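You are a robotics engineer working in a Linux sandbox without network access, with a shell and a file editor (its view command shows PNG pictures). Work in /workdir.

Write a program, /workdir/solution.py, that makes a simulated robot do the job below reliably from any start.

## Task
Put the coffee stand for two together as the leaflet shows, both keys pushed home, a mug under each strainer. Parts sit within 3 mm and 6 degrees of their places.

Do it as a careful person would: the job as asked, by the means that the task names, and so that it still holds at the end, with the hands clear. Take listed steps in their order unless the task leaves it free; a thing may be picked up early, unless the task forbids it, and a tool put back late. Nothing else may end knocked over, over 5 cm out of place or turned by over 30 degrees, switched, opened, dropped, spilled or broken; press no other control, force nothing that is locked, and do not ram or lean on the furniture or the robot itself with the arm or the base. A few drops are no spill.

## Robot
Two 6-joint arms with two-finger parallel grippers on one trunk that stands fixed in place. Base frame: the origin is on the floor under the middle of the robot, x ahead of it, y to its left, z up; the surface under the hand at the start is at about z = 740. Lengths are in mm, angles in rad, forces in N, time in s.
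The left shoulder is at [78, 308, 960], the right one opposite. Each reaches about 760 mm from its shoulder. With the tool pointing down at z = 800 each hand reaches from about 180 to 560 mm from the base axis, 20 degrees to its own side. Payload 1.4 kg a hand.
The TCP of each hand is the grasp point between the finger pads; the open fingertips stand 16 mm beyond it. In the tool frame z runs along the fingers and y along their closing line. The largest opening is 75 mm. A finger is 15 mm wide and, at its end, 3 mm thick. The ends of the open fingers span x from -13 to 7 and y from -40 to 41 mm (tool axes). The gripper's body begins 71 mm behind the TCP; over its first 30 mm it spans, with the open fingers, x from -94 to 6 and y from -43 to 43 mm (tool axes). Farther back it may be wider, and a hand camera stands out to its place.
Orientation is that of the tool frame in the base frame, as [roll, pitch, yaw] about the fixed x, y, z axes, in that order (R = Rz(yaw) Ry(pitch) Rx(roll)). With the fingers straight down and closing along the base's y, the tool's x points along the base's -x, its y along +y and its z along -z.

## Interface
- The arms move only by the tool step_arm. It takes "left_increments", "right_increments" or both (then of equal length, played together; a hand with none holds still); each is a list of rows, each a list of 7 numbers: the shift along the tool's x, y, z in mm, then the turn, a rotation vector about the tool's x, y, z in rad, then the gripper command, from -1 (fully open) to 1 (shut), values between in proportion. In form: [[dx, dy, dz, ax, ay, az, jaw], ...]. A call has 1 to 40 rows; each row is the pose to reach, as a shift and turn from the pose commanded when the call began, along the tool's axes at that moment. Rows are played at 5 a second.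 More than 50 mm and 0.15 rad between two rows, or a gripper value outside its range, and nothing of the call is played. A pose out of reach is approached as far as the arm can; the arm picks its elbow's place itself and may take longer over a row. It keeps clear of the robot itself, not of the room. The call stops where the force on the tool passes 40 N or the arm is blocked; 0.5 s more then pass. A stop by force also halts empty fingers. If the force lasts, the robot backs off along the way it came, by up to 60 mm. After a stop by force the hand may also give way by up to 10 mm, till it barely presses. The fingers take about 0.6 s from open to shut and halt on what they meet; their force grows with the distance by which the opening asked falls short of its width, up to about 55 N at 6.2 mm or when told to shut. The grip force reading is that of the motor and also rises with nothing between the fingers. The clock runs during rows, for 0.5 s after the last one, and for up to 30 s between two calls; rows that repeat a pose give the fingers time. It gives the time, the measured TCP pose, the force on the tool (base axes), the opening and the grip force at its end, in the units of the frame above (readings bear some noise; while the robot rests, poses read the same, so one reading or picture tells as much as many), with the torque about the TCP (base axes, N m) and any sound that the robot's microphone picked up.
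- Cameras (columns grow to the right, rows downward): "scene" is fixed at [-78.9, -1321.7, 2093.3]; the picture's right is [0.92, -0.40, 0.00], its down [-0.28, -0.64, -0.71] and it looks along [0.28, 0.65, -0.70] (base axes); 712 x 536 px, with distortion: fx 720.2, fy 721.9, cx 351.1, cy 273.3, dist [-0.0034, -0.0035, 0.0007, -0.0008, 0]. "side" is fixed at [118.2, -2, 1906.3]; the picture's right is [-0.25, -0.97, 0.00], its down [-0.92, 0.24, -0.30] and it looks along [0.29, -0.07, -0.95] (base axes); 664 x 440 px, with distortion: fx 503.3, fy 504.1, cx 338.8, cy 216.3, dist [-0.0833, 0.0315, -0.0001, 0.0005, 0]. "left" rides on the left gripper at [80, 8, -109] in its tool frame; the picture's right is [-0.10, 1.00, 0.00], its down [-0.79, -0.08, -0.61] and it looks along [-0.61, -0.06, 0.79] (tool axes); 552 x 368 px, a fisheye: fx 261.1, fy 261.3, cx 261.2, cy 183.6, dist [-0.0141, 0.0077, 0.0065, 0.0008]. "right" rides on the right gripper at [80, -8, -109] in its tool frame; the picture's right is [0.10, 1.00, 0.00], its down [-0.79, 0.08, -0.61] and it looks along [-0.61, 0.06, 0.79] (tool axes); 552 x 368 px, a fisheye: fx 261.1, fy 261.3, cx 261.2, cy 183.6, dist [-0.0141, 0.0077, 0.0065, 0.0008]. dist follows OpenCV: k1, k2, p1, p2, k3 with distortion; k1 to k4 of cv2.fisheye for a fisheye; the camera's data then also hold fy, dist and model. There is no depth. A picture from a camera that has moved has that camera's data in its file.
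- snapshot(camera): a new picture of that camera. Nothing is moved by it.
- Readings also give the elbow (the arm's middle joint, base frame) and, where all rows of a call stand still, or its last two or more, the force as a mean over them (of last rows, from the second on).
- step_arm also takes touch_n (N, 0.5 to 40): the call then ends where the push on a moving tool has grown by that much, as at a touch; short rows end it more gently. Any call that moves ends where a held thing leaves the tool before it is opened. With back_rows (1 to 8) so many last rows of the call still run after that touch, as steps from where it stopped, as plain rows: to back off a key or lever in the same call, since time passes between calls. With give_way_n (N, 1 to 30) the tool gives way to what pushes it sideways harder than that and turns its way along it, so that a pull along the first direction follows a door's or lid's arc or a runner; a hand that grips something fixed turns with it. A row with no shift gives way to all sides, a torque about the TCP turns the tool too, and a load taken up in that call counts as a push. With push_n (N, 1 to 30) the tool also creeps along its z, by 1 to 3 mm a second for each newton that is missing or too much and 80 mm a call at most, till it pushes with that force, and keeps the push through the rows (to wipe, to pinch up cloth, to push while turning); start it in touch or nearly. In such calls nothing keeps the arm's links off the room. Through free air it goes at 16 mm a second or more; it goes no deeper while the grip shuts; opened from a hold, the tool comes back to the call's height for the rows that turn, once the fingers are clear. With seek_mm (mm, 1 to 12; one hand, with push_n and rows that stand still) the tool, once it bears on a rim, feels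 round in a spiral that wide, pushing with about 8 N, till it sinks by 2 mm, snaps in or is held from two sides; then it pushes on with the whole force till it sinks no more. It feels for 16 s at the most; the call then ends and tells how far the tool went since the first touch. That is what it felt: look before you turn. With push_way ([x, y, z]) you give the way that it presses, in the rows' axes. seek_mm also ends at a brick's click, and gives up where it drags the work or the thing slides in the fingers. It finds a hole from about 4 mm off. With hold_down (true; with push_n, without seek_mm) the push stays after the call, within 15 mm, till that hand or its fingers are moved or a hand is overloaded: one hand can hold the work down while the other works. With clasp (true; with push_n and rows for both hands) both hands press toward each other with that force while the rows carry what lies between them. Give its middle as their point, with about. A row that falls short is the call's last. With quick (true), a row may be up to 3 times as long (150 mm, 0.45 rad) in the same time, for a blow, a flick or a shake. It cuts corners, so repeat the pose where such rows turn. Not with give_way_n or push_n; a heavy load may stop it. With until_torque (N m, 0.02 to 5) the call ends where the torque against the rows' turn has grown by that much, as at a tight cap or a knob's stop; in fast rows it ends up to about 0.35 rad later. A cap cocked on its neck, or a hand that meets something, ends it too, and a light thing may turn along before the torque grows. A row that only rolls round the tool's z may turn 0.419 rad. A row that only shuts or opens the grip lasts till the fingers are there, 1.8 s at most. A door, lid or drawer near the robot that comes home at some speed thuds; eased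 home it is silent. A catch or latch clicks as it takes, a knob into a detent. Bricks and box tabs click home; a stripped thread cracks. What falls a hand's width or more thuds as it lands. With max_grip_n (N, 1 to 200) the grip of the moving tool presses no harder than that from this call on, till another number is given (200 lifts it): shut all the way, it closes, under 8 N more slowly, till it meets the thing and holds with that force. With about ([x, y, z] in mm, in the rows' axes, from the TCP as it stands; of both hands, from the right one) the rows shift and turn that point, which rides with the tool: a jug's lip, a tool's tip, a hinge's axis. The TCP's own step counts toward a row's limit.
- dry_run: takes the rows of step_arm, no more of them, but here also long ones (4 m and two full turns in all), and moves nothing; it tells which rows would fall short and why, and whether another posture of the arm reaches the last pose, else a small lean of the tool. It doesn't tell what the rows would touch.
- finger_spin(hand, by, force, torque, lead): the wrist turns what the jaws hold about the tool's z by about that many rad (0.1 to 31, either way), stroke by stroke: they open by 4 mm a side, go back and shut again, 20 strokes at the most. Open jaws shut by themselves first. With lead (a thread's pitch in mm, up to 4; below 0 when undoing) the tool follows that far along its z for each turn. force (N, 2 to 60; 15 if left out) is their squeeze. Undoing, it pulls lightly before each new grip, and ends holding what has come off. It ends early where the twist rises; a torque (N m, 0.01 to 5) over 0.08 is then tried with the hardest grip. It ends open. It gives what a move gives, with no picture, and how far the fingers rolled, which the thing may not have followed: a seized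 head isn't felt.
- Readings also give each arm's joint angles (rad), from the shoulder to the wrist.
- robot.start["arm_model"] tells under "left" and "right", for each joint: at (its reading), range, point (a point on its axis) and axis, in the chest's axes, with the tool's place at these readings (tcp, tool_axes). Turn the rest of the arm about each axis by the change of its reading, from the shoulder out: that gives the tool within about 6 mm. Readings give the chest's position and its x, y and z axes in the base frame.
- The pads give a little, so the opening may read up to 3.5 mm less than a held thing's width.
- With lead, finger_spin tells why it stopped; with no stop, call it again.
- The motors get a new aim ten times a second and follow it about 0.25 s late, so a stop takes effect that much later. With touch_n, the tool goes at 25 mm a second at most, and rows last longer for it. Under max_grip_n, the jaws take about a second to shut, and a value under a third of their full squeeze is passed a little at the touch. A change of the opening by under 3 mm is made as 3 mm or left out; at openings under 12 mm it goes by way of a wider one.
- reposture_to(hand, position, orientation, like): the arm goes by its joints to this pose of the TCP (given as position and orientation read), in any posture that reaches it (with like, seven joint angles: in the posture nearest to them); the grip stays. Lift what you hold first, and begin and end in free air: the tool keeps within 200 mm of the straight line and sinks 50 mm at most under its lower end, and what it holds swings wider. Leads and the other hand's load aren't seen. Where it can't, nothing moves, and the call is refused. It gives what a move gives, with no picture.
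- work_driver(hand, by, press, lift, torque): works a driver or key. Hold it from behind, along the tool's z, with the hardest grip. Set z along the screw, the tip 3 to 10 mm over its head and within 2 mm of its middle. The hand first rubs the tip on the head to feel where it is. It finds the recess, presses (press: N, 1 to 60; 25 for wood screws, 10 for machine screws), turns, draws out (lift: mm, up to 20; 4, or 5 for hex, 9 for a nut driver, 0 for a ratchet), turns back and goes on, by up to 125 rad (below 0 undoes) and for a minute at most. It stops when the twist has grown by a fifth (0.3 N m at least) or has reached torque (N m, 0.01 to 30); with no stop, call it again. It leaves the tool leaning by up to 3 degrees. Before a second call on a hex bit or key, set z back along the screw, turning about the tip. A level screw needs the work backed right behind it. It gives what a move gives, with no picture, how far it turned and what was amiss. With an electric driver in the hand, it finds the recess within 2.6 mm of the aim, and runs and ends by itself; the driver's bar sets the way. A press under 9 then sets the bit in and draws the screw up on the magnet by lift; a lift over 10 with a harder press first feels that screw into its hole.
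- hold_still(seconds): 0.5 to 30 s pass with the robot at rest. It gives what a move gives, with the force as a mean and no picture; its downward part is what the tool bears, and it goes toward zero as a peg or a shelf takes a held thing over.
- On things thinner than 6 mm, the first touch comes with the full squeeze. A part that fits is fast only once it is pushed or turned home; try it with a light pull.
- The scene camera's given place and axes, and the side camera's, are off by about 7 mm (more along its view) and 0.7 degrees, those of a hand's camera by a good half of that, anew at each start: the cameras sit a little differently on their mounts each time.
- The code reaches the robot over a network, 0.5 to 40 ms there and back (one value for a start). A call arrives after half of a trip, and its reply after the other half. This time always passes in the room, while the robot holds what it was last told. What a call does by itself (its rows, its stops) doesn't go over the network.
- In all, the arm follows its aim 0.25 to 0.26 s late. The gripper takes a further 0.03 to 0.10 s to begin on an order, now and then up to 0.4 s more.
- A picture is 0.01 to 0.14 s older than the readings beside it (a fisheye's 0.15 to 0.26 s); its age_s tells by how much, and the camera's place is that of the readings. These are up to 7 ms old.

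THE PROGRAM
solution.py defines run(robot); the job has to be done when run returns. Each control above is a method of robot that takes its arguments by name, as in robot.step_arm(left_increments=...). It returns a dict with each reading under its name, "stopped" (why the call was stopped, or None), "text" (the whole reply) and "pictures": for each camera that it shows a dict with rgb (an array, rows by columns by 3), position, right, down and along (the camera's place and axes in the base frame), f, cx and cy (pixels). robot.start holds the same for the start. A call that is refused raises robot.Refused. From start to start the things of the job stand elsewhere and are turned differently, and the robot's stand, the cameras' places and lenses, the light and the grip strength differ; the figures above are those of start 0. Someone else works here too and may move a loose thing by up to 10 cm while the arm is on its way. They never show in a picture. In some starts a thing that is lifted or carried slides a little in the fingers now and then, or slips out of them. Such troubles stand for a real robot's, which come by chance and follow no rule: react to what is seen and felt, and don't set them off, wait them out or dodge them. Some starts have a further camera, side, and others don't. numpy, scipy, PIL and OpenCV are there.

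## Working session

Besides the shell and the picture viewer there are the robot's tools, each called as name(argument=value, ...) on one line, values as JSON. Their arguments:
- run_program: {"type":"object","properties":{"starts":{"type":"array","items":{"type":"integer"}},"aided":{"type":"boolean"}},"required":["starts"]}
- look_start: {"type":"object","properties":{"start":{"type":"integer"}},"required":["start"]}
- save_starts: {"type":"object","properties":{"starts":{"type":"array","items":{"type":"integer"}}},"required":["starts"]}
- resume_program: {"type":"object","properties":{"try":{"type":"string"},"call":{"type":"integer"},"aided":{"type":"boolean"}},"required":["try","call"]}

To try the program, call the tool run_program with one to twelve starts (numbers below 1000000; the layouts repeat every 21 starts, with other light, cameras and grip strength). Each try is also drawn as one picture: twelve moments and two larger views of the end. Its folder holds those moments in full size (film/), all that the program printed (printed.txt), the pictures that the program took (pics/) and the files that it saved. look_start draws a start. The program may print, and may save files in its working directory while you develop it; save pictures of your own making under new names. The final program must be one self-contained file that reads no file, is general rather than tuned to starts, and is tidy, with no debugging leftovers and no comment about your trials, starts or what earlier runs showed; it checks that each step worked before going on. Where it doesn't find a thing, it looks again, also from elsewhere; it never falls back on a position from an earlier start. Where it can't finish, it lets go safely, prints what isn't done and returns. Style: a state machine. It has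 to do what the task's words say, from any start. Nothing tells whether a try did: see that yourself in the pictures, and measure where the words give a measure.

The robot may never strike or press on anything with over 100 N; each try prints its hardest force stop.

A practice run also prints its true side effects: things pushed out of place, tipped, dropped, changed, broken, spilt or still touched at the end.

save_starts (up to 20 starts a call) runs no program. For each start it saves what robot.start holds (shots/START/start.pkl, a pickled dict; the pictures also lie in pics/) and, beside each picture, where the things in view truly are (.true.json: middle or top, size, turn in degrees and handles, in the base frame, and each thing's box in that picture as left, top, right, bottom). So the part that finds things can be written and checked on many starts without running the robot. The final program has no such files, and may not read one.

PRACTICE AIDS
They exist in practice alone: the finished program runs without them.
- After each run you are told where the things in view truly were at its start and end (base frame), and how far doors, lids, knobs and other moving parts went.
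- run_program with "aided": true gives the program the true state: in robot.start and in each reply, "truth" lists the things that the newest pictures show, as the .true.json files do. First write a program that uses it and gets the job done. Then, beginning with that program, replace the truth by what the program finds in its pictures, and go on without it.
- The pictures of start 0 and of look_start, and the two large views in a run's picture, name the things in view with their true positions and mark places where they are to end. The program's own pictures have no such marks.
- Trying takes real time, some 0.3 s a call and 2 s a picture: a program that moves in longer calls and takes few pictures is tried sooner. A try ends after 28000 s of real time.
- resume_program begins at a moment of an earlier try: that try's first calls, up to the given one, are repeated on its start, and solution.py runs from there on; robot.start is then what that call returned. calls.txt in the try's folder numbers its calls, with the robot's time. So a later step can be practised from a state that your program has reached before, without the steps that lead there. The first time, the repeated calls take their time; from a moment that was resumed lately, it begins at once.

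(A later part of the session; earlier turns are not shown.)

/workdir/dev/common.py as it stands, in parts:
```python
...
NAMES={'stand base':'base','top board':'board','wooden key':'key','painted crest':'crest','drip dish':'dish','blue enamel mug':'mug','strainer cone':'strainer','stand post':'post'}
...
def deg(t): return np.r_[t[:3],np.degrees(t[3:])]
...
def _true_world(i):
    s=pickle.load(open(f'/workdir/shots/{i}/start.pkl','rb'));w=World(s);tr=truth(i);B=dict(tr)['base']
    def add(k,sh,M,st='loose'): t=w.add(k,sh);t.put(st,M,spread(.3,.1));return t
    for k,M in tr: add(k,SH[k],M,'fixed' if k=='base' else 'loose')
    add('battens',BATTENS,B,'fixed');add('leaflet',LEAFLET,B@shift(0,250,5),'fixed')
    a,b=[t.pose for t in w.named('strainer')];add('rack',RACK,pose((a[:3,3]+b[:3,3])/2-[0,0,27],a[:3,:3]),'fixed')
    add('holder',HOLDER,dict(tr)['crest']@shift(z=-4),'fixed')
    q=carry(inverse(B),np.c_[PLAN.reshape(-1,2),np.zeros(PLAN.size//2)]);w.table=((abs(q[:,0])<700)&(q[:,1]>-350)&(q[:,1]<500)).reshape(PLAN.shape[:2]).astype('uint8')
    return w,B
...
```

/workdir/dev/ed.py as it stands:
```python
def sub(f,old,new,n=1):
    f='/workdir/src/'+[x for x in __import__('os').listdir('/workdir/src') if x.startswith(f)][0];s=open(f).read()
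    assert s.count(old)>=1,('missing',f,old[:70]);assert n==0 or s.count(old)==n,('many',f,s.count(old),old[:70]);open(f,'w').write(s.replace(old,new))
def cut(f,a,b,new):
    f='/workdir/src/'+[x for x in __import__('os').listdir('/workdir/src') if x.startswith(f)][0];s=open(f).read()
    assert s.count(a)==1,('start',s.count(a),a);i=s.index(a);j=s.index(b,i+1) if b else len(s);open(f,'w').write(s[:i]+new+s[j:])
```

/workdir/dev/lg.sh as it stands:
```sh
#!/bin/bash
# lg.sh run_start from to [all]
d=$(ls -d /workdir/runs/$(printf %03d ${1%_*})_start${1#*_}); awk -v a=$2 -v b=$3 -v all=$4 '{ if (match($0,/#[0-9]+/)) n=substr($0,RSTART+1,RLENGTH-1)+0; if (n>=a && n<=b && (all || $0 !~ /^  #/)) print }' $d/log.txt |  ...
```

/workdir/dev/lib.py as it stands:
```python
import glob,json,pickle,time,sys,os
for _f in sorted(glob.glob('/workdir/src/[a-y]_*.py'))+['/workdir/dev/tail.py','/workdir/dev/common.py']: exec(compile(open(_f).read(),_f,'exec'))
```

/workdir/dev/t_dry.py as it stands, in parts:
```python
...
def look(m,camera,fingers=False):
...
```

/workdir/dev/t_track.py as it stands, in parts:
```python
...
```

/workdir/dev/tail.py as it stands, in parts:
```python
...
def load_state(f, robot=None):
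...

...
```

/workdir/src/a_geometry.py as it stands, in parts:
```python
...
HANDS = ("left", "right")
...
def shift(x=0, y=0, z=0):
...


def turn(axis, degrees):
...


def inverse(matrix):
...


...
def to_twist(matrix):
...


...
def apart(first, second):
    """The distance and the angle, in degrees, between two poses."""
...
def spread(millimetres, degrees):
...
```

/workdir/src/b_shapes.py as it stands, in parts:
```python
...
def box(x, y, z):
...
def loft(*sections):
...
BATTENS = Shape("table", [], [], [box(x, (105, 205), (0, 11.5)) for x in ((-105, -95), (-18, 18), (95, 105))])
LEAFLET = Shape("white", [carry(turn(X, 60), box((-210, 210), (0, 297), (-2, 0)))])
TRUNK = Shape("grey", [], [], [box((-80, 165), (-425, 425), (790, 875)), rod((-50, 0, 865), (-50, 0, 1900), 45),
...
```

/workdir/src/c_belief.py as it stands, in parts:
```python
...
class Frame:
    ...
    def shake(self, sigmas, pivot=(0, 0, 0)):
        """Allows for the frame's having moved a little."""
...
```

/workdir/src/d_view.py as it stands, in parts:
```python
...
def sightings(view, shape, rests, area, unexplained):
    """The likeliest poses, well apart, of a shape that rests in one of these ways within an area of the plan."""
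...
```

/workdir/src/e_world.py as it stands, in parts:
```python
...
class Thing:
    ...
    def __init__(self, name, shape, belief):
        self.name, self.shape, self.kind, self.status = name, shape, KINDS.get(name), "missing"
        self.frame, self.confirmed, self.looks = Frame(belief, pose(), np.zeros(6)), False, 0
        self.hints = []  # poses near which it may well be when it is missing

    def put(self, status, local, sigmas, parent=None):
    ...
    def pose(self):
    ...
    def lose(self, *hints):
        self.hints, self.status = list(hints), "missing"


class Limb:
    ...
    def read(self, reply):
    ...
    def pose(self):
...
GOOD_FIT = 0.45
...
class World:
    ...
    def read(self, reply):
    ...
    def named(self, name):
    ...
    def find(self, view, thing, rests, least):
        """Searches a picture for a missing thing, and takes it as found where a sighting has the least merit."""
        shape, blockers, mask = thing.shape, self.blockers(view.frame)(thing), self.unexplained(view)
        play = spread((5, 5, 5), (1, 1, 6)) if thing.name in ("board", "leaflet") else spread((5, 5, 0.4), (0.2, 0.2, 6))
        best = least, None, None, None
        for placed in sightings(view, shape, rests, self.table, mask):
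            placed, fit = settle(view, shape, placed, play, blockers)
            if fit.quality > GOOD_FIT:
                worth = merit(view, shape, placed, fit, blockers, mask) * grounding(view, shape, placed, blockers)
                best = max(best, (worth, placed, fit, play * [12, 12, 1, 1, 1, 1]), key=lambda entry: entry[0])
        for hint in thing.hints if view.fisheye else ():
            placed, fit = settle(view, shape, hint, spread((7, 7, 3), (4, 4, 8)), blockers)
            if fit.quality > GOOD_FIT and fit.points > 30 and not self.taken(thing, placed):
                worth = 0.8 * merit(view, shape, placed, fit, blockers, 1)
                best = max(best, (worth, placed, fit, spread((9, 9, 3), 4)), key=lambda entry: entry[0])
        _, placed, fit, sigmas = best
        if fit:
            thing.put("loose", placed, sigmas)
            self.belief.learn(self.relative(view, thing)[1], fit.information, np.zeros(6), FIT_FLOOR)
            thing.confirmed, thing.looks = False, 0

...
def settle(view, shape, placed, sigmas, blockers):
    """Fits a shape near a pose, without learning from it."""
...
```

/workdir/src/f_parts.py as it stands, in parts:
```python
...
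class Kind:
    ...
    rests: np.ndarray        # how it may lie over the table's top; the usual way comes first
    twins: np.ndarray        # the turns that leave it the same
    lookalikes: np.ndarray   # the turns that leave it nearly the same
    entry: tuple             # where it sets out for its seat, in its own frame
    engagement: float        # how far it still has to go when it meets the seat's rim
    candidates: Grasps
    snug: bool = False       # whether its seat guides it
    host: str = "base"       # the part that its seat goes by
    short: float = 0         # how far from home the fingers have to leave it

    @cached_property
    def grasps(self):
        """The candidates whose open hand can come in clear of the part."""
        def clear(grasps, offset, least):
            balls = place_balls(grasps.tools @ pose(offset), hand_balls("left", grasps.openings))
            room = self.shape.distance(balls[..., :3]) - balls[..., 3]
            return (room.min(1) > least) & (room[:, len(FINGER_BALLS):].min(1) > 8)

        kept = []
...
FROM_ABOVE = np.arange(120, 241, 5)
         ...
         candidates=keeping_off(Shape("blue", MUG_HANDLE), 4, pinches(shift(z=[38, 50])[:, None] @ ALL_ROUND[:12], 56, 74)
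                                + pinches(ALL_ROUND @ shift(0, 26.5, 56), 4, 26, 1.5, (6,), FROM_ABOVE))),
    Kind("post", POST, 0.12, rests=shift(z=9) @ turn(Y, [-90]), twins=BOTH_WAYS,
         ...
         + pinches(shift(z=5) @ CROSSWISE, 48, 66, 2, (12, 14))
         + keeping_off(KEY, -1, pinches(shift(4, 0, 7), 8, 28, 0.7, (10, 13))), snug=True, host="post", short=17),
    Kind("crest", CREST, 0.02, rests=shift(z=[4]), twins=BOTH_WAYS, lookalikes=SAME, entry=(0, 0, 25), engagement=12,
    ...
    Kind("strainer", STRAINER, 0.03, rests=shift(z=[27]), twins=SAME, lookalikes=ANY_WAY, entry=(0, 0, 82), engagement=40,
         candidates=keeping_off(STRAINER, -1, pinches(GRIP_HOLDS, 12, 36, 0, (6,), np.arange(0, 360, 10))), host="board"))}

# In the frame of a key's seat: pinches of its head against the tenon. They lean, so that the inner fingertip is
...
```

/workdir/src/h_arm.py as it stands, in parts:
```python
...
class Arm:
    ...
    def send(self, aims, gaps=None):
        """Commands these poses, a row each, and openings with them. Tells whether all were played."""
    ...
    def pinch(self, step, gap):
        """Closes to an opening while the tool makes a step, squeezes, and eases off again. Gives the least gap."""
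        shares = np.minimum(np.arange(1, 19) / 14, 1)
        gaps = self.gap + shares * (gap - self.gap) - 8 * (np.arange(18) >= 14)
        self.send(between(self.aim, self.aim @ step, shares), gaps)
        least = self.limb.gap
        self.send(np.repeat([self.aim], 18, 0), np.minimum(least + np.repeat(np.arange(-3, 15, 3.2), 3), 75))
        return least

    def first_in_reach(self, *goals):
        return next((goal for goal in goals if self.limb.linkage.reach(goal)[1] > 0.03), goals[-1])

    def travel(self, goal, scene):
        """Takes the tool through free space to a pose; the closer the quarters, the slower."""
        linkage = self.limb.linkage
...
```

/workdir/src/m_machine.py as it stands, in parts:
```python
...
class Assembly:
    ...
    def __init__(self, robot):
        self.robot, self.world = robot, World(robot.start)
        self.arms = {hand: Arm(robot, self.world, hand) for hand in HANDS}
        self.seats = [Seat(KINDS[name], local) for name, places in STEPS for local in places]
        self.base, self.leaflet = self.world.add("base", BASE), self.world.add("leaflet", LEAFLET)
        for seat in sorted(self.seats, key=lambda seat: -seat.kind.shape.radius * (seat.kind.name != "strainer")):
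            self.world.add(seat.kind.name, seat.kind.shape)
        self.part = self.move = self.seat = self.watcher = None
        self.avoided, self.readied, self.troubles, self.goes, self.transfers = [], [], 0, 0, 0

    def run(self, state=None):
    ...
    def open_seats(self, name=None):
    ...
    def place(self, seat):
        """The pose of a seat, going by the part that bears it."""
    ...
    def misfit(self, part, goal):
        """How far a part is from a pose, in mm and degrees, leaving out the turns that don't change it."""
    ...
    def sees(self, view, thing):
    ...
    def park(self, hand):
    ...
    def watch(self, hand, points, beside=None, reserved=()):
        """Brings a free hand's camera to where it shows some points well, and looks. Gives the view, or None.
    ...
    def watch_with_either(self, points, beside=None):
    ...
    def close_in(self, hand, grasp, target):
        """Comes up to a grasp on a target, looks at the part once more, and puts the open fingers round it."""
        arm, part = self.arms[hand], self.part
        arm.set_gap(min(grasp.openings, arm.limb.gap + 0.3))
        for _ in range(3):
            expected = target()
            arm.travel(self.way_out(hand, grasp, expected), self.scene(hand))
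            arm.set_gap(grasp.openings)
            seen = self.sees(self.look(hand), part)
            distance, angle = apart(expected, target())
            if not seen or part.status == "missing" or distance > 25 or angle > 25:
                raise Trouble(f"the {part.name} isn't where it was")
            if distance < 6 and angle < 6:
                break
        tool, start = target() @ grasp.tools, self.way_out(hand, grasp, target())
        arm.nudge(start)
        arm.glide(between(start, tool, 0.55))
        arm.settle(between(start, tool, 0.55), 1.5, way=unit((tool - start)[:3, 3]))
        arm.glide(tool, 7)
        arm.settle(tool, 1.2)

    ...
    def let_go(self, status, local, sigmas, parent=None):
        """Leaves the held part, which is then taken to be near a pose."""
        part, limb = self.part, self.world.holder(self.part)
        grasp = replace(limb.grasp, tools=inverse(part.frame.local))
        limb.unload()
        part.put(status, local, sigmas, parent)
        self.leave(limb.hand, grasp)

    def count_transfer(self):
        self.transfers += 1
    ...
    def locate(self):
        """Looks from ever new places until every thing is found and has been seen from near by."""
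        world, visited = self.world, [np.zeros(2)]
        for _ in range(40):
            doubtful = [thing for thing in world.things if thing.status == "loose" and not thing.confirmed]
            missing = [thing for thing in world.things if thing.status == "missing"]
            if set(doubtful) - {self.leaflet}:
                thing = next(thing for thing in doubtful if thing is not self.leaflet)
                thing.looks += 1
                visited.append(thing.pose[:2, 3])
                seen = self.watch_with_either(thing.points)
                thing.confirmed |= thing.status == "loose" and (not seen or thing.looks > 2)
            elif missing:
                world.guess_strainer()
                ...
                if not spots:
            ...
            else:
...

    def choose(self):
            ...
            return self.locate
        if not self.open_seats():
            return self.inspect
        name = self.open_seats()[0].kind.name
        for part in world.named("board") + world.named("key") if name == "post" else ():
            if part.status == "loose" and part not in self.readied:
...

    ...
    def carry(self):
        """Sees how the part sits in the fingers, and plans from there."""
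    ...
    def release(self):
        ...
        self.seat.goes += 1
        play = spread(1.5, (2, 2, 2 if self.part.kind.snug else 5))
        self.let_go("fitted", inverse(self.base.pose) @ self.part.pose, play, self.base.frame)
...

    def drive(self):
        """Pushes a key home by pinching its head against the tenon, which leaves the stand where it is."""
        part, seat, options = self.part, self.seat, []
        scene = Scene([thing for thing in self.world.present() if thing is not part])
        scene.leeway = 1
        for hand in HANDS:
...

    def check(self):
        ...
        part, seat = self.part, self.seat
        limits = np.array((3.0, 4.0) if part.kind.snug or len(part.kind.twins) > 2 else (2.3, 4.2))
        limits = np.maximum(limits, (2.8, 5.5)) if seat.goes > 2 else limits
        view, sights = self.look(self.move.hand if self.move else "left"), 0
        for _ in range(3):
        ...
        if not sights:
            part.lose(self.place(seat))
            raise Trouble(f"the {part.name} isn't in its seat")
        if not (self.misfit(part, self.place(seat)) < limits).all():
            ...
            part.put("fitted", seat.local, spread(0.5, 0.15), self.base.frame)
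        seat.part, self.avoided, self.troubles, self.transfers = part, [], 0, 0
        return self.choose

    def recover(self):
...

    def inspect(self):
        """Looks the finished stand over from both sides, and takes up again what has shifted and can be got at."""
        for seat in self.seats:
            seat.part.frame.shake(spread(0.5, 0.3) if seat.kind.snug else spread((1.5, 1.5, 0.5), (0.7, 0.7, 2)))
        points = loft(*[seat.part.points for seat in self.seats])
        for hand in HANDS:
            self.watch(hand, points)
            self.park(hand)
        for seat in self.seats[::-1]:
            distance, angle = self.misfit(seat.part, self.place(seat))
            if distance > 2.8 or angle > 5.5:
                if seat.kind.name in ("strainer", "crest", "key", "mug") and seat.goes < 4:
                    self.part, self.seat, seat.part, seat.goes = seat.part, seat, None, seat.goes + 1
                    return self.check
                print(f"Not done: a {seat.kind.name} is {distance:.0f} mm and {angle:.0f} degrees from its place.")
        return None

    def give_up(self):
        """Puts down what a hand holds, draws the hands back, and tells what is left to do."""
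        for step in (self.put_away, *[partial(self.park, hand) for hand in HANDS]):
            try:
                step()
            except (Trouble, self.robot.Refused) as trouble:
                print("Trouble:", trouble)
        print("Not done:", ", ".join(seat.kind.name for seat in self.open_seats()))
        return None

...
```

View /workdir/tmp/a.png

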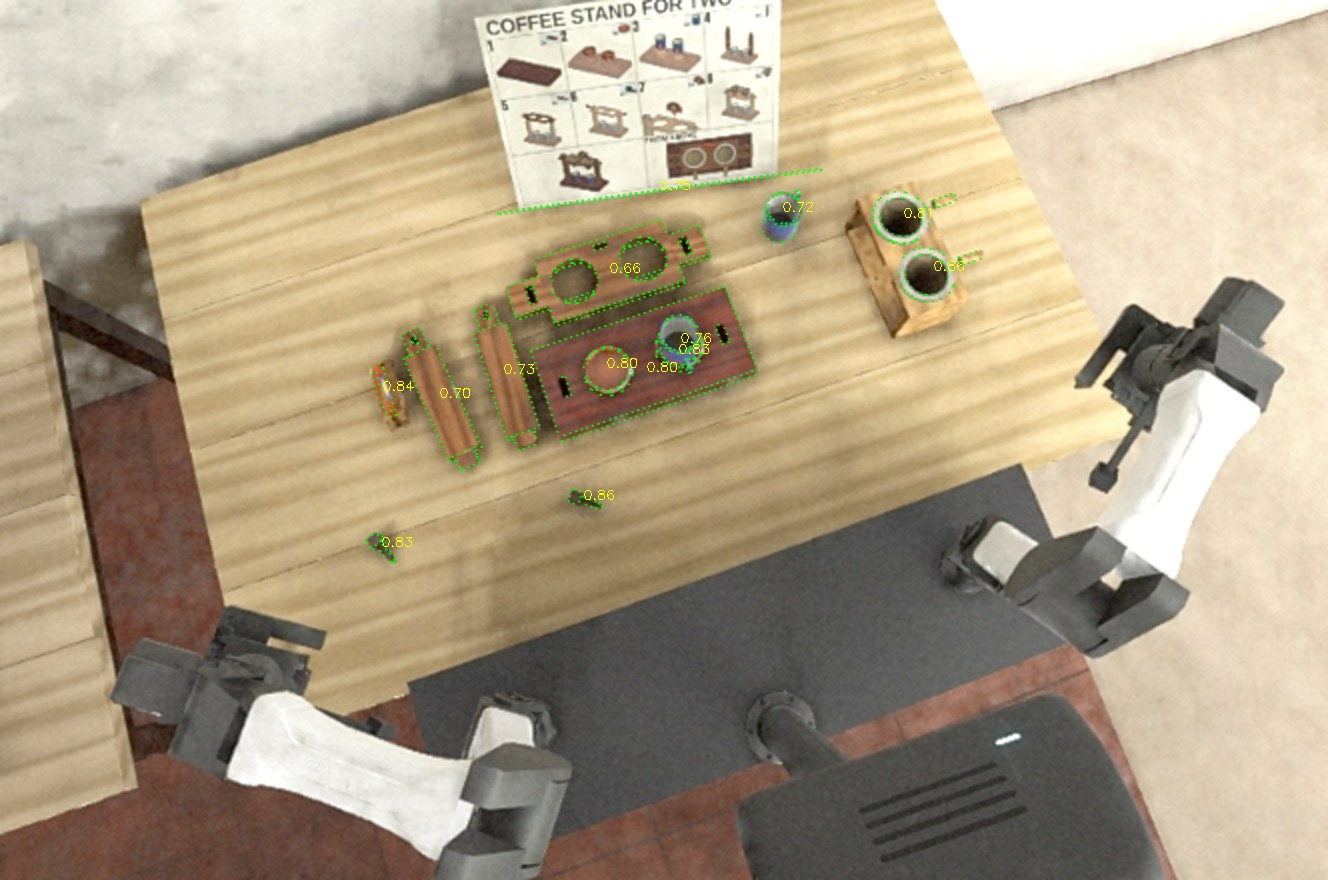

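```bash
cd /workdir; export OMP_NUM_THREADS=1; cat > tmp/t.py <<'EOF'
exec(open('/workdir/dev/lib.py').read())
np.set_printoptions(precision=1,suppress=True,linewidth=200)
for d in sorted(glob.glob('/workdir/runs/01[467]_*')):
    f=sorted(glob.glob(d+'/ck/[0-9]*_fetch.pkl'))
    if not f: continue
    try: m,st=load_state(f[0])
    except Exception as e: continue
    print(d[-12:],deg(to_twist(inverse(m.base.pose)@m.leaflet.pose)),m.leaflet.confirmed)
for i in range(20):
    th={}
    for f in glob.glob(f'/workdir/shots/{i}/pics/*.true.json'):
        for t in json.load(open(f))['things']: th[t['name']]=t
    print(i,[(k,t['centre'],t['yaw']) for k,t in th.items() if k not in NAMES or k=='stand base'])
EOF
python3 tmp/t.py; sed -n 246,275p src/d_view.py
```

```text
s/014_start1 [-13.6 327.7   2.6  -0.9  -0.   -5. ] True
/014_start10 [ 63.7 301.    4.9  -1.1  -0.  -12.8] True
/014_start12 [-124.1  266.     3.8   -0.8   -0.    -8.5] True
/014_start13 [-86.7 302.    5.8  -0.8   0.1   5. ] True
/014_start14 [-81.2 293.7   4.3  -0.8   0.1   6. ] True
/014_start16 [ 81.2 296.4   5.4  -1.    0.1 -14.4] True
s/014_start2 [-51.9 273.3   3.6   0.   -0.2   1. ] True
s/014_start4 [-86.  284.3   5.   -0.8   0.2 -11.8] True
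s/014_start7 [-76.5 285.8   4.   -0.6  -0.   16. ] True
s/014_start8 [-186.5  540.     9.1   -5.4    1.2  173.8] False
s/016_start1 [-14.4 326.9   2.6  -1.6  -0.   -5.1] False
/016_start10 [ 63.7 301.5   4.4  -1.1   0.1 -12.8] True
/016_start12 [-123.6  265.4    4.6   -1.    -0.    -8.5] True
/016_start13 [-86.8 301.9   4.7  -0.9   0.2   5. ] True
/016_start14 [-81.3 294.1   4.   -1.    0.1   6.1] True
/016_start16 [ 81.3 296.1   5.7  -1.3   0.1 -14.4] True
/016_start19 [-52.5 303.8   3.6  -0.6  -0.2  -1.1] True
s/016_start2 [-54.6 255.8  14.2  -0.3  -3.   -4.1] True
s/016_start4 [-85.8 284.2   4.   -0.8   0.2 -11.7] True
s/016_start7 [-76.6 286.3   4.   -0.6  -0.1  15.9] True
s/016_start8 [-84.  241.8  -6.1  -1.3   1.    1.1] False
s/016_start9 [-40.8 302.7   5.1  -1.2   0.1  -0.5] True
s/017_start0 [-19.4 244.9   4.5  -1.2   0.1   3.9] True
/017_start14 [-81.3 294.    4.4  -0.9   0.1   6. ] True
/017_start15 [-22.2 243.2   2.8  -0.8  -0.    0.7] True
/017_start18 [100.1 279.    1.   -0.3   1.1 169.1] False
/017_start20 [101.1 287.5   4.8  -1.3  -0.1  -3.1] True
s/017_start3 [-114.   256.7    3.7   -1.     0.     2. ] True
s/017_start5 [ -7.6 269.1   4.   -1.6   0.1  -0.8] True
s/017_start7 [-76.7 286.3   3.5  -0.8  -0.1  15.9] True
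s/017_start8 [-86.1 237.7   3.1  -0.4  -0.1   0.5] True
s/017_start9 [-40.8 303.1   4.9  -1.2   0.2  -0.5] True
0 []
1 []
2 [('stand base', [495.0, 0.0, 756.0], -90.0)]
3 []
4 [('stand base', [445.0, -250.0, 756.0], -90.0)]
5 [('stand base', [495.0, -200.0, 756.0], -90.0)]
6 [('stand base', [385.0, 456.0, 756.0], -45.0)]
7 []
8 [('stand base', [445.0, -250.0, 756.0], -90.0)]
9 [('stand base', [445.0, 50.0, 756.0], -90.0)]
10 [('stand base', [495.0, -50.0, 756.0], -90.0)]
11 [('stand base', [421.0, -279.0, 756.0], -135.0)]
12 [('stand base', [445.0, 0.0, 756.0], -90.0)]
13 [('stand base', [445.0, -100.0, 756.0], -90.0)]
14 [('stand base', [445.0, 0.0, 756.0], -90.0)]
15 [('stand base', [495.0, 0.0, 756.0], -90.0)]
16 [('stand base', [445.0, -100.0, 756.0], -90.0)]
17 [('stand base', [445.0, -250.0, 756.0], -90.0)]
18 [('stand base', [495.0, 0.0, 756.0], -90.0)]
19 [('stand base', [445.0, 0.0, 756.0], -90.0)]
    """The likeliest poses, well apart, of a shape that rests in one of these ways within an area of the plan."""
    likeness = view.likeness[shape.colour] * unexplained
    stride = 1 + (shape.radius > 100) + (shape.radius > 200)
    too_wide, poses = np.ones([int(np.median(np.ptp(shape.solids[0], axis=0)) / CELL) + 5] * 2), []
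    for rest in rests:
        middle = carry(rest, shape.body).mean(0)
        weight = cv2.morphologyEx(view.from_above(likeness, TABLE + middle[Z]), cv2.MORPH_TOPHAT, too_wide)
        weight = (cv2.GaussianBlur(weight, (0, 0), shape.radius / 3 / CELL) * area)[::stride, ::stride].ravel()
        spots = PLAN[::stride, ::stride].reshape(-1, 2)[np.argsort(-weight)[:min(1500 // len(rests), (weight > 0.06).sum())]]
        turned = turn(Z, np.arange(0, 360, 6 if stride > 1 else 15)) @ shift(*-middle[:2]) @ rest
        poses.append(flat(shift(*spots.T, TABLE)[:, None] @ turned))
    poses = np.concatenate(poses)
    relative = inverse(view.frame.pose) @ poses
    colour = view.pick(likeness[None], 0, view.pixels(carry(relative, shape.body))).mean(1)
    best = np.argsort(-colour)[:min(3000, (colour > 0.15).sum())]
    if not len(best):
        return []
    edges = shape.edges[np.logical_or(*facing(shape.edges, relative[best[:300:10]])).any(0)]
    edges = edges[::len(edges) // 220 + 1]
    pixels, normals, steps = view.project(edges, relative[best])
    weights = facing(edges, relative[best])[0] * (steps + 1e-3)
    found = view.pick(view.edge_map(5), view.direction(normals), pixels)
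    scores = colour[best] + 1.5 * (found * weights).sum(1) / (weights.sum(1) + 1e-9)
    left, chosen = poses[best[np.argsort(-scores)]], []
    while len(left) and len(chosen) < 8:
        chosen.append(left[0])
        distance, angle = apart(left[0] @ pose(shape.middle), left @ pose(shape.middle))
        left = left[(distance > 8 + shape.radius / 6) | (angle > 100)]
    return chosen
```

```bash
cd /workdir; export OMP_NUM_THREADS=1; cat > tmp/e.py <<'EOF'
exec(open('/workdir/dev/ed.py').read())
sub('b','carry(turn(X, 60), box((-210','carry(shift(z=4.5) @ turn(X, 59), box((-210')
sub('e','''        play = spread((5, 5, 5), (1, 1, 6)) if thing.name in ("board", "leaflet") else''','''        play = spread((5, 5, 5), (1, 1, 6)) if thing.name == "board" else''')
sub('e','''        for placed in sightings(view, shape, rests, self.table, mask):
            placed, fit = settle(view, shape, placed, play, blockers)
            if fit.quality > GOOD_FIT:''','''        for placed in sightings(view, shape, rests, self.table, mask):
            placed, fit = settle(view, shape, placed, play, blockers)
            if fit.quality > GOOD_FIT and (shape is not LEAFLET or placed[:2, Y] @ placed[:2, 3] > 0):''')
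EOF
python3 tmp/e.py; sed -i 's/B@shift(0,250,5)/B@shift(0,280,0)/' dev/common.py; grep -n "STATE.*key\|TROUBLE" runs/017_start0/log.txt | cut -c1-70 | head -60 | paste - - ; echo;  grep -n "STATE.*key\|TROUBLE" runs/017_start15/log.txt | cut -c1-70 | head -50 | paste - -
```

```text
476:TROUBLE the mug sits badly	760:TROUBLE the mug sits badly
1430:TROUBLE the post doesn't go into its seat	1776:STATE #1304 t=1381 real=1865 fetch key
1796:STATE #1321 t=1402 real=1884 carry key	1802:STATE #1323 t=1403 real=1886 bring key
1817:STATE #1333 t=1424 real=1915 line_up key	1827:STATE #1338 t=1426 real=1921 insert key
1847:STATE #1353 t=1437 real=1939 release key	1855:STATE #1360 t=1444 real=1945 drive key
1864:TROUBLE the key isn't where it was	1865:STATE #1366 t=1456 real=1956 recover key
1866:STATE #1366 t=1456 real=1956 check key	1886:STATE #1377 t=1477 real=1976 drive key
1892:TROUBLE the key isn't where it was	1893:STATE #1380 t=1481 real=1980 recover key
1894:STATE #1380 t=1481 real=1980 check key	1914:TROUBLE the key isn't in its seat
1915:STATE #1391 t=1500 real=1999 recover key	1916:STATE #1391 t=1500 real=1999 choose key
1922:STATE #1394 t=1507 real=2005 locate key	1945:STATE #1408 t=1530 real=2027 choose key
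1950:STATE #1410 t=1534 real=2031 locate key	1967:STATE #1420 t=1546 real=2042 choose key
1973:STATE #1423 t=1552 real=2047 locate key	1990:STATE #1433 t=1564 real=2059 choose key
1996:STATE #1436 t=1570 real=2064 locate key	2014:STATE #1447 t=1588 real=2078 choose key
2019:STATE #1449 t=1592 real=2082 locate key	2036:STATE #1459 t=1604 real=2093 choose key
2042:STATE #1462 t=1610 real=2098 locate key	2060:STATE #1473 t=1627 real=2113 choose key
2065:STATE #1475 t=1631 real=2116 locate key	2082:STATE #1485 t=1646 real=2130 choose key
2088:STATE #1488 t=1652 real=2136 locate key	2105:STATE #1498 t=1664 real=2146 choose key
2111:STATE #1501 t=1670 real=2151 locate key	2129:STATE #1512 t=1687 real=2166 choose key
2134:STATE #1514 t=1691 real=2170 locate key	2228:TROUBLE the right arm was stopped
2229:STATE #1600 t=1883 real=2331 recover key	2230:STATE #1600 t=1883 real=2331 choose key
2236:STATE #1603 t=1890 real=2337 locate key	2258:STATE #1616 t=1907 real=2357 choose key
2264:STATE #1619 t=1913 real=2362 locate key	2283:STATE #1631 t=1938 real=2381 choose key
2289:STATE #1634 t=1944 real=2388 locate key	2307:STATE #1645 t=1963 real=2404 choose key
2312:STATE #1647 t=1967 real=2408 locate key	2329:STATE #1657 t=1983 real=2422 choose key
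2335:STATE #1660 t=1989 real=2427 locate key	2352:STATE #1670 t=2000 real=2438 choose key
2358:STATE #1673 t=2006 real=2443 locate key	2375:STATE #1683 t=2018 real=2454 choose key
2381:STATE #1686 t=2024 real=2459 locate key	2399:STATE #1697 t=2047 real=2478 choose key
2404:STATE #1699 t=2051 real=2481 locate key	2421:STATE #1709 t=2063 real=2492 choose key
2427:STATE #1712 t=2069 real=2497 locate key	2444:STATE #1722 t=2080 real=2508 choose key

802:TROUBLE the post has left the fingers	1032:STATE #766 t=930 real=1186 fetch key
1054:STATE #785 t=952 real=1204 carry key	1060:STATE #787 t=952 real=1206 bring key
1078:STATE #800 t=978 real=1236 line_up key	1089:STATE #806 t=982 real=1243 insert key
1107:STATE #819 t=991 real=1258 release key	1115:STATE #826 t=998 real=1265 drive key
1148:STATE #856 t=1041 real=1304 check key	1166:STATE #867 t=1059 real=1320 choose key
1172:STATE #869 t=1063 real=1326 fetch key	1179:TROUBLE the key isn't where it was
1180:STATE #873 t=1071 real=1333 recover key	1181:STATE #873 t=1071 real=1333 choose key
1186:STATE #875 t=1075 real=1337 locate key	1203:STATE #885 t=1089 real=1352 choose key
1209:STATE #887 t=1093 real=1358 fetch key	1216:TROUBLE the key isn't where it was
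1217:STATE #891 t=1101 real=1365 recover key	1218:STATE #891 t=1101 real=1365 choose key
1223:STATE #893 t=1106 real=1369 locate key	1290:STATE #947 t=1210 real=1471 choose key
1295:STATE #949 t=1214 real=1475 locate key	1348:STATE #993 t=1306 real=1556 choose key
1354:STATE #995 t=1310 real=1559 fetch key	1378:STATE #1016 t=1336 real=1580 carry key
1384:STATE #1018 t=1337 real=1581 bring key	1398:STATE #1027 t=1354 real=1602 line_up key
1410:STATE #1034 t=1359 real=1609 insert key	1433:STATE #1052 t=1372 real=1628 release key
1441:STATE #1059 t=1379 real=1634 drive key	1469:STATE #1084 t=1415 real=1667 check key
1474:STATE #1086 t=1415 real=1669 choose key	1824:TROUBLE the crest sits badly
1957:TROUBLE the crest sits badly	2166:TROUBLE the crest sits badly
2407:TROUBLE the crest sits badly	2671:TROUBLE the crest sits badly
2862:TROUBLE the strainer meets something on its way down	2896:TROUBLE the strainer meets something on its way down
2932:TROUBLE the strainer meets something on its way down	2966:TROUBLE the strainer meets something on its way down
3001:TROUBLE the strainer meets something on its way down	3037:TROUBLE the strainer meets something on its way down
3073:TROUBLE the strainer meets something on its way down	3108:TROUBLE the strainer meets something on its way down
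```

```bash
cd /workdir; export OMP_NUM_THREADS=1; W=190 dev/lg.sh 17_0 1321 1400 | grep -v "^STATE" | head -60; python3 dev/t_track.py key 17_0 | cut -c1-1500;  W=190 dev/lg.sh 17_15 867 900 | head -40
```

```text
LOOK #1323 left 2.3s bas:0.62/137 pos:0.52/88 key:0.79/74 dis:0.90/20 | 
 key held in base [-241.7 -86.1 23.9 -6.7 4.8 161.9] sd [0.57 0.6 2.4 1.14 0.87 0.55] off grasp [-2.6 -0.6 0.7 -2.3 5.3 -0.7]
 TRUTH [-241. -85. 33.] yaw 162.0 tilt 0 est-truth [-1.4 -0.4 0.8] base [495.0, -50.0] -90.0
PLAN key 0.0s left w18 tcp[-22.2 0.6 18.9] z[0.65 -0.04 -0.76] > seat [490.6 97.6 962.7] cost 1.8
LOOK #1329 left 2.1s boa:0.76/242 lea:0.93/114 bas:0.81/101 mug:0.78/68 key:0.76/74 pos:0.60/63 dis:0.74/14 | 
 key held in base [-170.3 0.7 229.5 0.8 0.8 0.7] sd [0.74 0.46 2.7 1.12 0.86 0.54] off grasp [-3.2 -1.1 1.4 -3.5 6. -0.9]
 TRUTH [-170. 1. 239.] yaw 0.0 tilt 6 est-truth [-0.2 -0.4 0.5] base [495.0, -50.0] -90.0
LOOK #1333 right 2.1s boa:0.68/582 pos:0.57/110 key:0.55/73 lea:0.45/64 mug:0.84/62 bas:0.62/28 | 
 key held in base [-169.8 0.9 229.7 1.3 -0.8 0.8] sd [0.38 0.41 0.45 1.02 0.62 0.52] off grasp [-2.8 -1.2 1.3 -3.9 4.5 -1.2]
 TRUTH [-170. 1. 239.] yaw 0.0 tilt 6 est-truth [0.1 -0.4 0.7] base [495.0, -50.0] -90.0
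LOOK #1337 left 1.9s boa:0.73/212 lea:0.93/116 bas:0.78/86 key:0.70/74 pos:0.60/43 dis:0.78/15 | 
 key held in base [-162.9 -0.3 226.6 0.4 0.8 -0.3] sd [0.47 0.43 1.26 1.17 0.87 0.5] off grasp [-3. -1. 1.3 -3.9 5.7 -1.8]
 TRUTH [-163. 0. 236.] yaw -1.0 tilt 6 est-truth [0.2 -0.4 0.6] base [495.0, -50.0] -90.0
LOOK #1338 right 1.8s boa:0.67/587 pos:0.62/109 key:0.61/64 lea:0.47/64 mug:0.84/61 bas:0.67/28 | 
 key held in base [-162.4 -0.2 226.5 0.7 -0.5 -0.1] sd [0.37 0.41 0.4 1.09 0.6 0.48] off grasp [-2.6 -1.1 0.9 -4.2 4.4 -1.9]
 TRUTH [-163. 0. 236.] yaw -1.0 tilt 6 est-truth [0.5 -0.3 0.5] base [495.0, -50.0] -90.0
LOOK #1352 left 2.3s boa:0.40/168 lea:0.94/122 bas:0.73/86 key:0.77/57 pos:0.60/22 dis:0.85/13 | 
 key held in base [-142.6 -0.1 224.2 -0. 1.6 0.1] sd [0.5 0.46 1.33 1.22 1.11 0.61] off grasp [-2.8 -1. 0.9 -4.3 6.1 -2.1]
 TRUTH [-143. 0. 234.] yaw 0.0 tilt 6 est-truth [0.7 -0.1 0.2] base [495.0, -50.0] -90.0
LOOK #1353 right 2.1s boa:0.49/574 pos:0.14/105 lea:0.46/63 mug:0.81/62 key:0.46/51 bas:0.63/27 | 
 key held in base [-142.5 -0.1 224.2 -0.2 1.4 0.3] sd [0.39 0.43 0.42 1.13 0.82 0.58] off grasp [-2.7 -1. 0.8 -4.3 5.8 -1.9]
 TRUTH [-143. 0. 234.] yaw 0.0 tilt 6 est-truth [0.8 -0.1 0.2] base [495.0, -50.0] -90.0
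LOOK #1366 left 1.8s boa:0.76/549 lea:0.80/133 pos:0.67/103 pos:0.84/95 mug:0.75/77 mug:0.73/72 key:0.36/71 cre:0.83/54 bas:0.83/36 key:0.84/32 dis:0.77/24 str:0.85/17 | 
 key fitted in base [-142.5 -0.1 224.2 -0.2 1.4 0.3] sd [1.54 1.54 1.5 2. 2. 2.]
 TRUTH [-153. -1. 233.] yaw 0.0 tilt 9 est-truth [10.8 0.9 1.2] base [495.0, -50.0] -90.0
TROUBLE the key isn't where it was
LOOK #1367 left 1.6s boa:0.76/545 lea:0.79/132 pos:0.67/99 pos:0.84/97 mug:0.76/77 mug:0.68/72 key:0.40/68 cre:0.86/53 bas:0.79/35 key:0.83/32 dis:0.82/24 str:0.86/17 | 
 key fitted in base [-142.5 -0.1 224.2 -0.2 1.4 0.3] sd [1.54 1.54 1.5 2. 2. 2.]
 TRUTH [-153. -1. 233.] yaw 0.0 tilt 9 est-truth [10.8 0.9 1.2] base [495.0, -50.0] -90.0
LOOK #1370 left 1.8s boa:0.77/299 pos:0.84/91 key:0.52/83 bas:0.77/72 lea:0.55/67 mug:0.77/54 mug:0.78/49 pos:0.85/29 dis:0.72/18 dis:0.81/16 | key~5
 key fitted in base [-144.5 0.8 219.5 0.6 -3.9 -1.1] sd [1.31 0.56 0.84 0.96 1.08 0.67]
 TRUTH [-153. -1. 233.] yaw 0.0 tilt 9 est-truth [7.8 1.7 -3.5] base [495.0, -50.0] -90.0
LOOK #1374 left 1.8s boa:0.75/113 pos:0.85/82 key:0.17/69 lea:0.75/64 cre:0.85/57 key:0.85/33 | 
 key fitted in base [-144.6 0.8 219.6 0.6 -3.9 -1.1] sd [0.64 0.42 0.53 0.52 0.51 0.43]
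 TRUTH [-153. -1. 233.] yaw 0.0 tilt 9 est-truth [7.7 1.7 -3.4] base [495.0, -50.0] -90.0
LOOK #1377 left 2.3s boa:0.78/278 pos:0.78/185 lea:0.74/105 bas:0.67/100 key:0.52/85 pos:0.81/32 mug:0.71/31 mug:0.79/21 | 
 key fitted in base [-145.5 1.3 219.3 0.8 -4. -1.] sd [0.57 0.38 0.44 0.48 0.46 0.41]
 TRUTH [-153. -1. 233.] yaw 0.0 tilt 9 est-truth [6.8 2.1 -3.7] base [495.0, -50.0] -90.0
LOOK #1380 left 1.8s boa:0.76/553 lea:0.76/131 pos:0.68/103 pos:0.87/98 mug:0.73/76 mug:0.59/65 key:0.32/61 cre:0.85/53 bas:0.75/33 key:0.78/32 dis:0.74/22 str:0.91/16 | 
 key fitted in base [-145.5 1.3 219.3 0.8 -4. -1.] sd [0.57 0.38 0.44 0.48 0.46 0.41]
 TRUTH [-153. -1. 233.] yaw 0.0 tilt 9 est-truth [6.8 2.1 -3.7] base [495.0, -50.0] -90.0
TROUBLE the key isn't where it was
LOOK #1381 left 1.6s boa:0.76/546 lea:0.76/130 pos:0.67/104 pos:0.87/100 mug:0.73/76 mug:0.57/65 key:0.29/60 cre:0.86/53 bas:0.77/33 key:0.82/32 dis:0.76/21 str:0.91/16 | 
 key fitted in base [-145.5 1.3 219.3 0.8 -4. -1.] sd [0.56 0.38 0.44 0.48 0.46 0.41]
 TRUTH [-153. -1. 233.] yaw 0.0 tilt 9 est-truth [6.8 2.1 -3.7] base [495.0, -50.0] -90.0
LOOK #1385 left 1.7s boa:0.74/374 pos:0.74/88 bas:0.80/76 key:0.20/67 lea:0.58/49 pos:0.89/26 | 
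 key fitted in base [-145.5 1.3 219.3 0.8 -4. -1.] sd [0.56 0.38 0.44 0.48 0.46 0.41]
 TRUTH [-153. -1. 233.] yaw 0.0 tilt 9 est-truth [6.8 2.1 -3.7] base [495.0, -50.0] -90.0
LOOK #1388 left 1.8s boa:0.78/509 lea:0.70/146 mug:0.79/142 pos:0.71/109 pos:0.87/73 key:0.35/85 mug:0.81/66 bas:0.84/57 dis:0.69/41 dis:0.75/22 | 
 key fitted in base [-145.5 1.2 219.3 0.8 -4. -1.] sd [0.56 0.37 0.44 0.48 0.46 0.41]
 TRUTH [-153. -1. 233.] yaw 0.0 tilt 9 est-truth [6.8 2.1 -3.7] base [495.0, -50.0] -90.0
LOOK #1391 left 1.7s boa:0.80/283 pos:0.78/115 key:0.47/82 bas:0.78/74 lea:0.54/69 mug:0.73/57 mug:0.75/50 pos:0.86/29 dis:0.71/19 dis:0.81/17 | 
 key fitted in base [-145.6 1.2 219.2 0.9 -4.1 -0.9] sd [0.55 0.34 0.4 0.44 0.43 0.37]
 TRUTH [-153. -1. 233.] yaw 0.0 tilt 9 est-truth [6.7 2. -3.8] base [495.0, -50.0] -90.0
TROUBLE the key isn't in its seat
LOOK #1394 side 1.4s boa:0.72/371 lea:0.92/200 bas:0.79/170 str:0.81/89 str:0.85/75 mug:0.76/54 mug:0.74/46 cre:0.80/37 pos:0.69/34 pos:0.81/29 key:0.81/23 dis:0.78/22 dis:0.73/21 | key:miss
 key loose in base [-185.3 91.9 -0.4 -0.1 0.1 14.6] sd [1.36 1.76 0.44 0.21 0.2 4.77]
 TRUTH [-153. -1. 233.] yaw 0.0 tilt 9 est-truth [-32.3 92.9 -223.4] base [495.0, -50.0] -90.0
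LOOK #1397 left 2.8s cre:0.83/104 key:0.11/120 lea:0.86/110 bas:0.74/75 key:0.81/55 | key~582
 key loose in base [-713.3 337.5 -0.1 -0.2 -0.2 -168.] sd [4. 4.14 0.62 0.21 0.2 4.67]
17_0: #1325(-174,0,244 y-1 t5) #1326(-173,1,241 y0 t6) #1327(-171,1,239 y0 t6) #1328(-170,1,239 y0 t6) #1334(-167,0,236 y0 t6) #1335(-163,0,236 y-1 t6) #1339(-159,-1,234 y-1 t6) #1341(-159,0,234 y0 t7) #1343(-158,0,234 y-1 t6) #1344(-155,-1,234 y-1 t6) #1345(-155,1,233 y0 t7) #1346(-153,0,233 y0 t6) #1347(-149,0,233 y0 t6) #1348(-146,-1,234 y0 t7) #1349(-143,0,234 y0 t6) #1354(-153,-1,233 y0 t9)
LOOK #867 left 1.6s boa:0.70/183 pos:0.67/102 bas:0.68/106 lea:0.73/106 key:0.65/59 mug:0.45/30 dis:0.78/27 | 
 key fitted in base [-126. 0.6 222. 1. -0.7 0.2] sd [0.31 0.35 0.29 0.73 0.5 0.67]
 TRUTH [-126. 1. 232.] yaw 0.0 tilt 0 est-truth [-0.1 -0.6 0.] base [495.0, 0.0] -90.0
STATE #867 t=1059 real=1320 choose key
LOOK #869 side 1.0s boa:0.72/251 lea:0.92/185 bas:0.75/92 str:0.87/50 str:0.89/48 cre:0.79/25 mug:0.86/22 mug:0.73/19 pos:0.71/18 | 
 key fitted in base [-123. -0. 222. 0. 0. 0.] sd [0.5 0.5 0.5 0.15 0.15 0.15]
 TRUTH [-126. 1. 232.] yaw 0.0 tilt 0 est-truth [3. -1. 0.] base [495.0, 0.0] -90.0
PLAN key 2.4s left w18 tcp[-19.2 0. 21.6] z[0.17 0. -0.98] > stop [258. -106. 740.] cost 7.9
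STATE #869 t=1063 real=1326 fetch key
LOOK #873 left 2.0s | 
 key loose in base [-768.1 -331. 1.3 -0.2 -0.2 -119.4] sd [9.36 7.87 0.72 0.2 0.21 5.88]
 TRUTH [-175. -284. 10.] yaw -69.0 tilt 0 est-truth [-593.1 -46.9 1.3] base [495.0, 0.0] -90.0
TROUBLE the key isn't where it was
STATE #873 t=1071 real=1333 recover key
STATE #873 t=1071 real=1333 choose key
LOOK #875 side 1.0s boa:0.72/252 lea:0.92/185 bas:0.75/90 str:0.87/50 str:0.88/49 cre:0.77/25 mug:0.86/22 mug:0.73/19 pos:0.73/18 | 
 key loose in base [-767.9 -331.3 1.3 -0.2 -0.2 -119.4] sd [9.36 7.87 0.72 0.2 0.21 5.88]
 TRUTH [-175. -284. 10.] yaw -69.0 tilt 0 est-truth [-592.9 -47.3 1.3] base [495.0, 0.0] -90.0
STATE #875 t=1075 real=1337 locate key
LOOK #879 left 2.0s | 
 key loose in base [-767.9 -331.3 1.3 -0.2 -0.2 -119.4] sd [9.36 7.87 0.72 0.2 0.21 5.88]
 TRUTH [-175. -284. 10.] yaw -69.0 tilt 0 est-truth [-592.9 -47.3 1.3] base [495.0, 0.0] -90.0
LOOK #882 left 2.2s | 
 key loose in base [-767.9 -331.3 1.3 -0.2 -0.2 -119.4] sd [9.36 7.87 0.72 0.2 0.21 5.88]
 TRUTH [-175. -284. 10.] yaw -69.0 tilt 0 est-truth [-592.9 -47.3 1.3] base [495.0, 0.0] -90.0
LOOK #885 left 2.1s | 
 key loose in base [-767.9 -331.3 1.3 -0.2 -0.2 -119.4] sd [9.36 7.87 0.72 0.2 0.21 5.88]
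 TRUTH [-175. -284. 10.] yaw -69.0 tilt 0 est-truth [-592.9 -47.3 1.3] base [495.0, 0.0] -90.0
STATE #885 t=1089 real=1352 choose key
LOOK #887 side 1.0s boa:0.73/252 lea:0.92/185 bas:0.73/90 str:0.86/50 str:0.88/49 cre:0.78/25 mug:0.85/22 mug:0.74/19 pos:0.70/18 | 
 key loose in base [-767.7 -331.7 1.3 -0.2 -0.2 -119.4] sd [9.36 7.87 0.72 0.2 0.21 5.88]
 TRUTH [-175. -284. 10.] yaw -69.0 tilt 0 est-truth [-592.7 -47.6 1.3] base [495.0, 0.0] -90.0
PLAN key 1.8s left w18 tcp[-19.7 0. 21.4] z[0.5 0. -0.87] > stop [222. -166. 740.] cost 8.3
STATE #887 t=1093 real=1358 fetch key
LOOK #891 left 1.9s | 
 key loose in base [-767.7 -331.7 1.3 -0.2 -0.2 -119.4] sd [9.36 7.87 0.72 0.2 0.21 5.88]
 TRUTH [-175. -284. 10.] yaw -69.0 tilt 0 est-truth [-592.7 -47.6 1.3] base [495.0, 0.0] -90.0
TROUBLE the key isn't where it was
STATE #891 t=1101 real=1365 recover key
STATE #891 t=1101 real=1365 choose key
```

```bash
cd /workdir; export OMP_NUM_THREADS=1; cat > tmp/e.py <<'EOF'
exec(open('/workdir/dev/ed.py').read())
sub('h','''        least = self.limb.gap
        self.send(np.repeat([self.aim], 18, 0), np.minimum(least + np.repeat(np.arange(-3, 15, 3.2), 3), 75))
        return least
''','''        least = self.limb.gap
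        self.ease_open(15)
        return least

    def ease_open(self, by):
        """Opens the fingers bit by bit, so that nothing springs back."""
        gaps = np.repeat(self.limb.gap + np.arange(-3, by, 3.2), 3).clip(0, 75)
        self.send(np.repeat([self.aim], len(gaps), 0), gaps)
''')
sub('m','''        part.put(status, local, sigmas, parent)
        self.leave''','''        part.put(status, local, sigmas, parent)
        if part.kind.snug:
            self.arms[limb.hand].ease_open(7)
        self.leave''')
sub('m','''            seen = self.sees(self.look(hand), part)
            distance''','''            seen = self.sees(self.look(hand), part) or part.status == "fitted"
            distance''')
sub('m','''        play = spread(1.5, (2, 2, 2 if self.part.kind.snug else 5))''','''        play = spread((4 if self.part.kind.short else 1.5, 1.5, 1.5), (2, 2, 2 if self.part.kind.snug else 5))''')
sub('m','''        part, seat, options = self.part, self.seat, []
''','''        part, seat, options = self.part, self.seat, []
        seat.goes += 1
''')
sub('m','''        limits = np.array((3.0, 4.0) if part.kind.snug or len(part.kind.twins) > 2 else (2.3, 4.2))
        limits = np.maximum(limits, (2.8, 5.5)) if seat.goes > 2 else limits
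''','''        limits = np.maximum((part.kind.allowance, 4.2), (2.8, 5.5) if seat.goes > 2 + bool(part.kind.short) else 0)
''')
sub('m','''            part.lose(self.place(seat))
''','''            part.lose(*self.place(seat) @ pose(np.outer([0, 0.5, 1], part.kind.entry) * bool(part.kind.short)))
''')
sub('m','''        seat.part, self.avoided, self.troubles, self.transfers = part, [], 0, 0
        return self.choose
''','''        seat.part, seat.goes, self.avoided, self.troubles, self.transfers = part, 0, [], 0, 0
        return self.choose
''')
sub('m','''        if not self.open_seats():
            return self.inspect
        name = self.open_seats()[0].kind.name
''','''        name = self.open_seats()[0].kind.name if self.open_seats() else None
        if name in self.inspections:
            self.inspections.remove(name)
            return self.inspect
        if self.doubted:
            return self.reopen
        if not name:
            return None
''')
sub('m','''        self.avoided, self.readied, self.troubles, self.goes, self.transfers = [], [], 0, 0, 0
''','''        self.avoided, self.readied, self.doubted = [], [], []
        self.inspections = ["crest", None]  # the steps before which the stand is looked over
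        self.troubles = self.goes = self.transfers = 0
''')
cut('m','''    def inspect(self):''','''    def give_up(self):''','''    def inspect(self):
        """Looks the stand over from both sides. The keys, which slide easily, and what has shifted are checked anew."""
        done = [seat for seat in self.seats if seat.part]
        for seat in done:
            seat.part.frame.shake(spread(0.5, 0.3) if seat.kind.snug else spread((1.5, 1.5, 0.5), (0.7, 0.7, 2)))
        for hand in HANDS:
            self.watch(hand, loft(*[seat.part.points for seat in done]))
            self.park(hand)
        for seat in done:
            distance, angle = self.misfit(seat.part, self.place(seat))
            if distance > 2.8 or angle > 5.5 or seat.kind.short:
                if seat.kind.name in ("mug", "key", "crest", "strainer"):
                    self.doubted.append(seat)
                else:
                    print(f"Not done: a {seat.kind.name} is {distance:.0f} mm and {angle:.0f} degrees from its place.")
        return self.choose

    def reopen(self):
        """Takes up a seat again, to see how its part sits now."""
        self.seat, self.move = self.doubted.pop(0), None
        self.part, self.seat.part = self.seat.part, None
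        self.part.frame.shake(spread((2.5, 0.5, 0.5), 1))
        return self.check

''')
sub('m','''                seen = self.watch_with_either(thing.points)
                thing.confirmed |= thing.status == "loose" and (not seen or thing.looks > 2)
''','''                view = self.watch_with_either(thing.points)
                if thing.status == "loose" and view and thing.looks > 2 and not self.sees(view, thing):
                    thing.lose()
                thing.confirmed |= thing.status == "loose" and (not view or thing.looks > 2)
''')
sub('m','''        world, visited = self.world, [np.zeros(2)]
        for _ in range(40):''','''        world, visited = self.world, [np.zeros(2)]
        self.troubles += 1
        for _ in range(40 if self.troubles < self.PATIENCE else 0):''')
sub('e','''        self.hints = []  # poses near which it may well be when it is missing
''','''        self.hints, self.decoys = [], []  # poses near which it may well be when it is missing, and where it wasn't
''')
sub('e','''        self.hints, self.status = list(hints), "missing"
''','''        if self.status == "loose":
            self.decoys.append(self.pose)
        self.hints, self.status = list(hints), "missing"
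''')
sub('e','''        best = least, None, None, None
''','''        best = least, None, None, None
        decoys = [decoy for other in self.named(thing.name) for decoy in other.decoys if not view.fisheye]
''')
sub('e','''            if fit.quality > GOOD_FIT and (shape is not LEAFLET or placed[:2, Y] @ placed[:2, 3] > 0):
''','''            averted = shape is LEAFLET and placed[:2, Y] @ placed[:2, 3] < 0
            if fit.quality > GOOD_FIT and not averted and all(apart(decoy, placed)[0] > 25 for decoy in decoys):
''')
sub('f','''    short: float = 0         # how far from home the fingers have to leave it
''','''    short: float = 0         # how far from home the fingers have to leave it
    allowance: float = 3     # how far from its place it may be measured
''')
sub('f','snug=True, host="post", short=17)','snug=True, host="post", short=17, allowance=1.8)')
sub('f','26, 1.5, (6,), FROM_ABOVE))),','26, 1.5, (6,), FROM_ABOVE)), allowance=2.3),')
sub('f','np.arange(0, 360, 10))), host="board"))}','np.arange(0, 360, 10))),\n         host="board", allowance=2.5))}')
EOF
cat dev/ed.py; python3 tmp/e.py && (FROM=key python3 dev/t_dry.py 3 & python3 dev/t_dry.py 18; wait)
```

```text
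def sub(f,old,new,n=1):
    f='/workdir/src/'+[x for x in __import__('os').listdir('/workdir/src') if x.startswith(f)][0];s=open(f).read()
    assert s.count(old)>=1,('missing',f,old[:70]);assert n==0 or s.count(old)==n,('many',f,s.count(old),old[:70]);open(f,'w').write(s.replace(old,new))
def cut(f,a,b,new):
    f='/workdir/src/'+[x for x in __import__('os').listdir('/workdir/src') if x.startswith(f)][0];s=open(f).read()
    assert s.count(a)==1,('start',s.count(a),a);i=s.index(a);j=s.index(b,i+1) if b else len(s);open(f,'w').write(s[:i]+new+s[j:])
3 21s 379c 84l  key:l18(3) drive key:l18(11) set_down key:r24(6) drive inspect crest:l8(11) hand_over strainer:r12(6) set_down strainer:r12(2) strainer:r12(6) set_down strainer:r12(2) inspect | 
18 60s 720c 164l  dish:r70(2) dish:r70(3) mug:r56(2) mug:r56(6) set_down mug:l56(2) board:l65(21) set_down post:l50(7) set_down post:l50(2) post:l50(7) set_down post:r50(2) board:l65(8) key:l18(3) drive key:l18(8) set_down key:r18(3) drive inspect crest:l8(4) strainer:r12(6) set_down strainer:r12(2) strainer:r12(6) set_down strainer:r12(2) inspect | 
```

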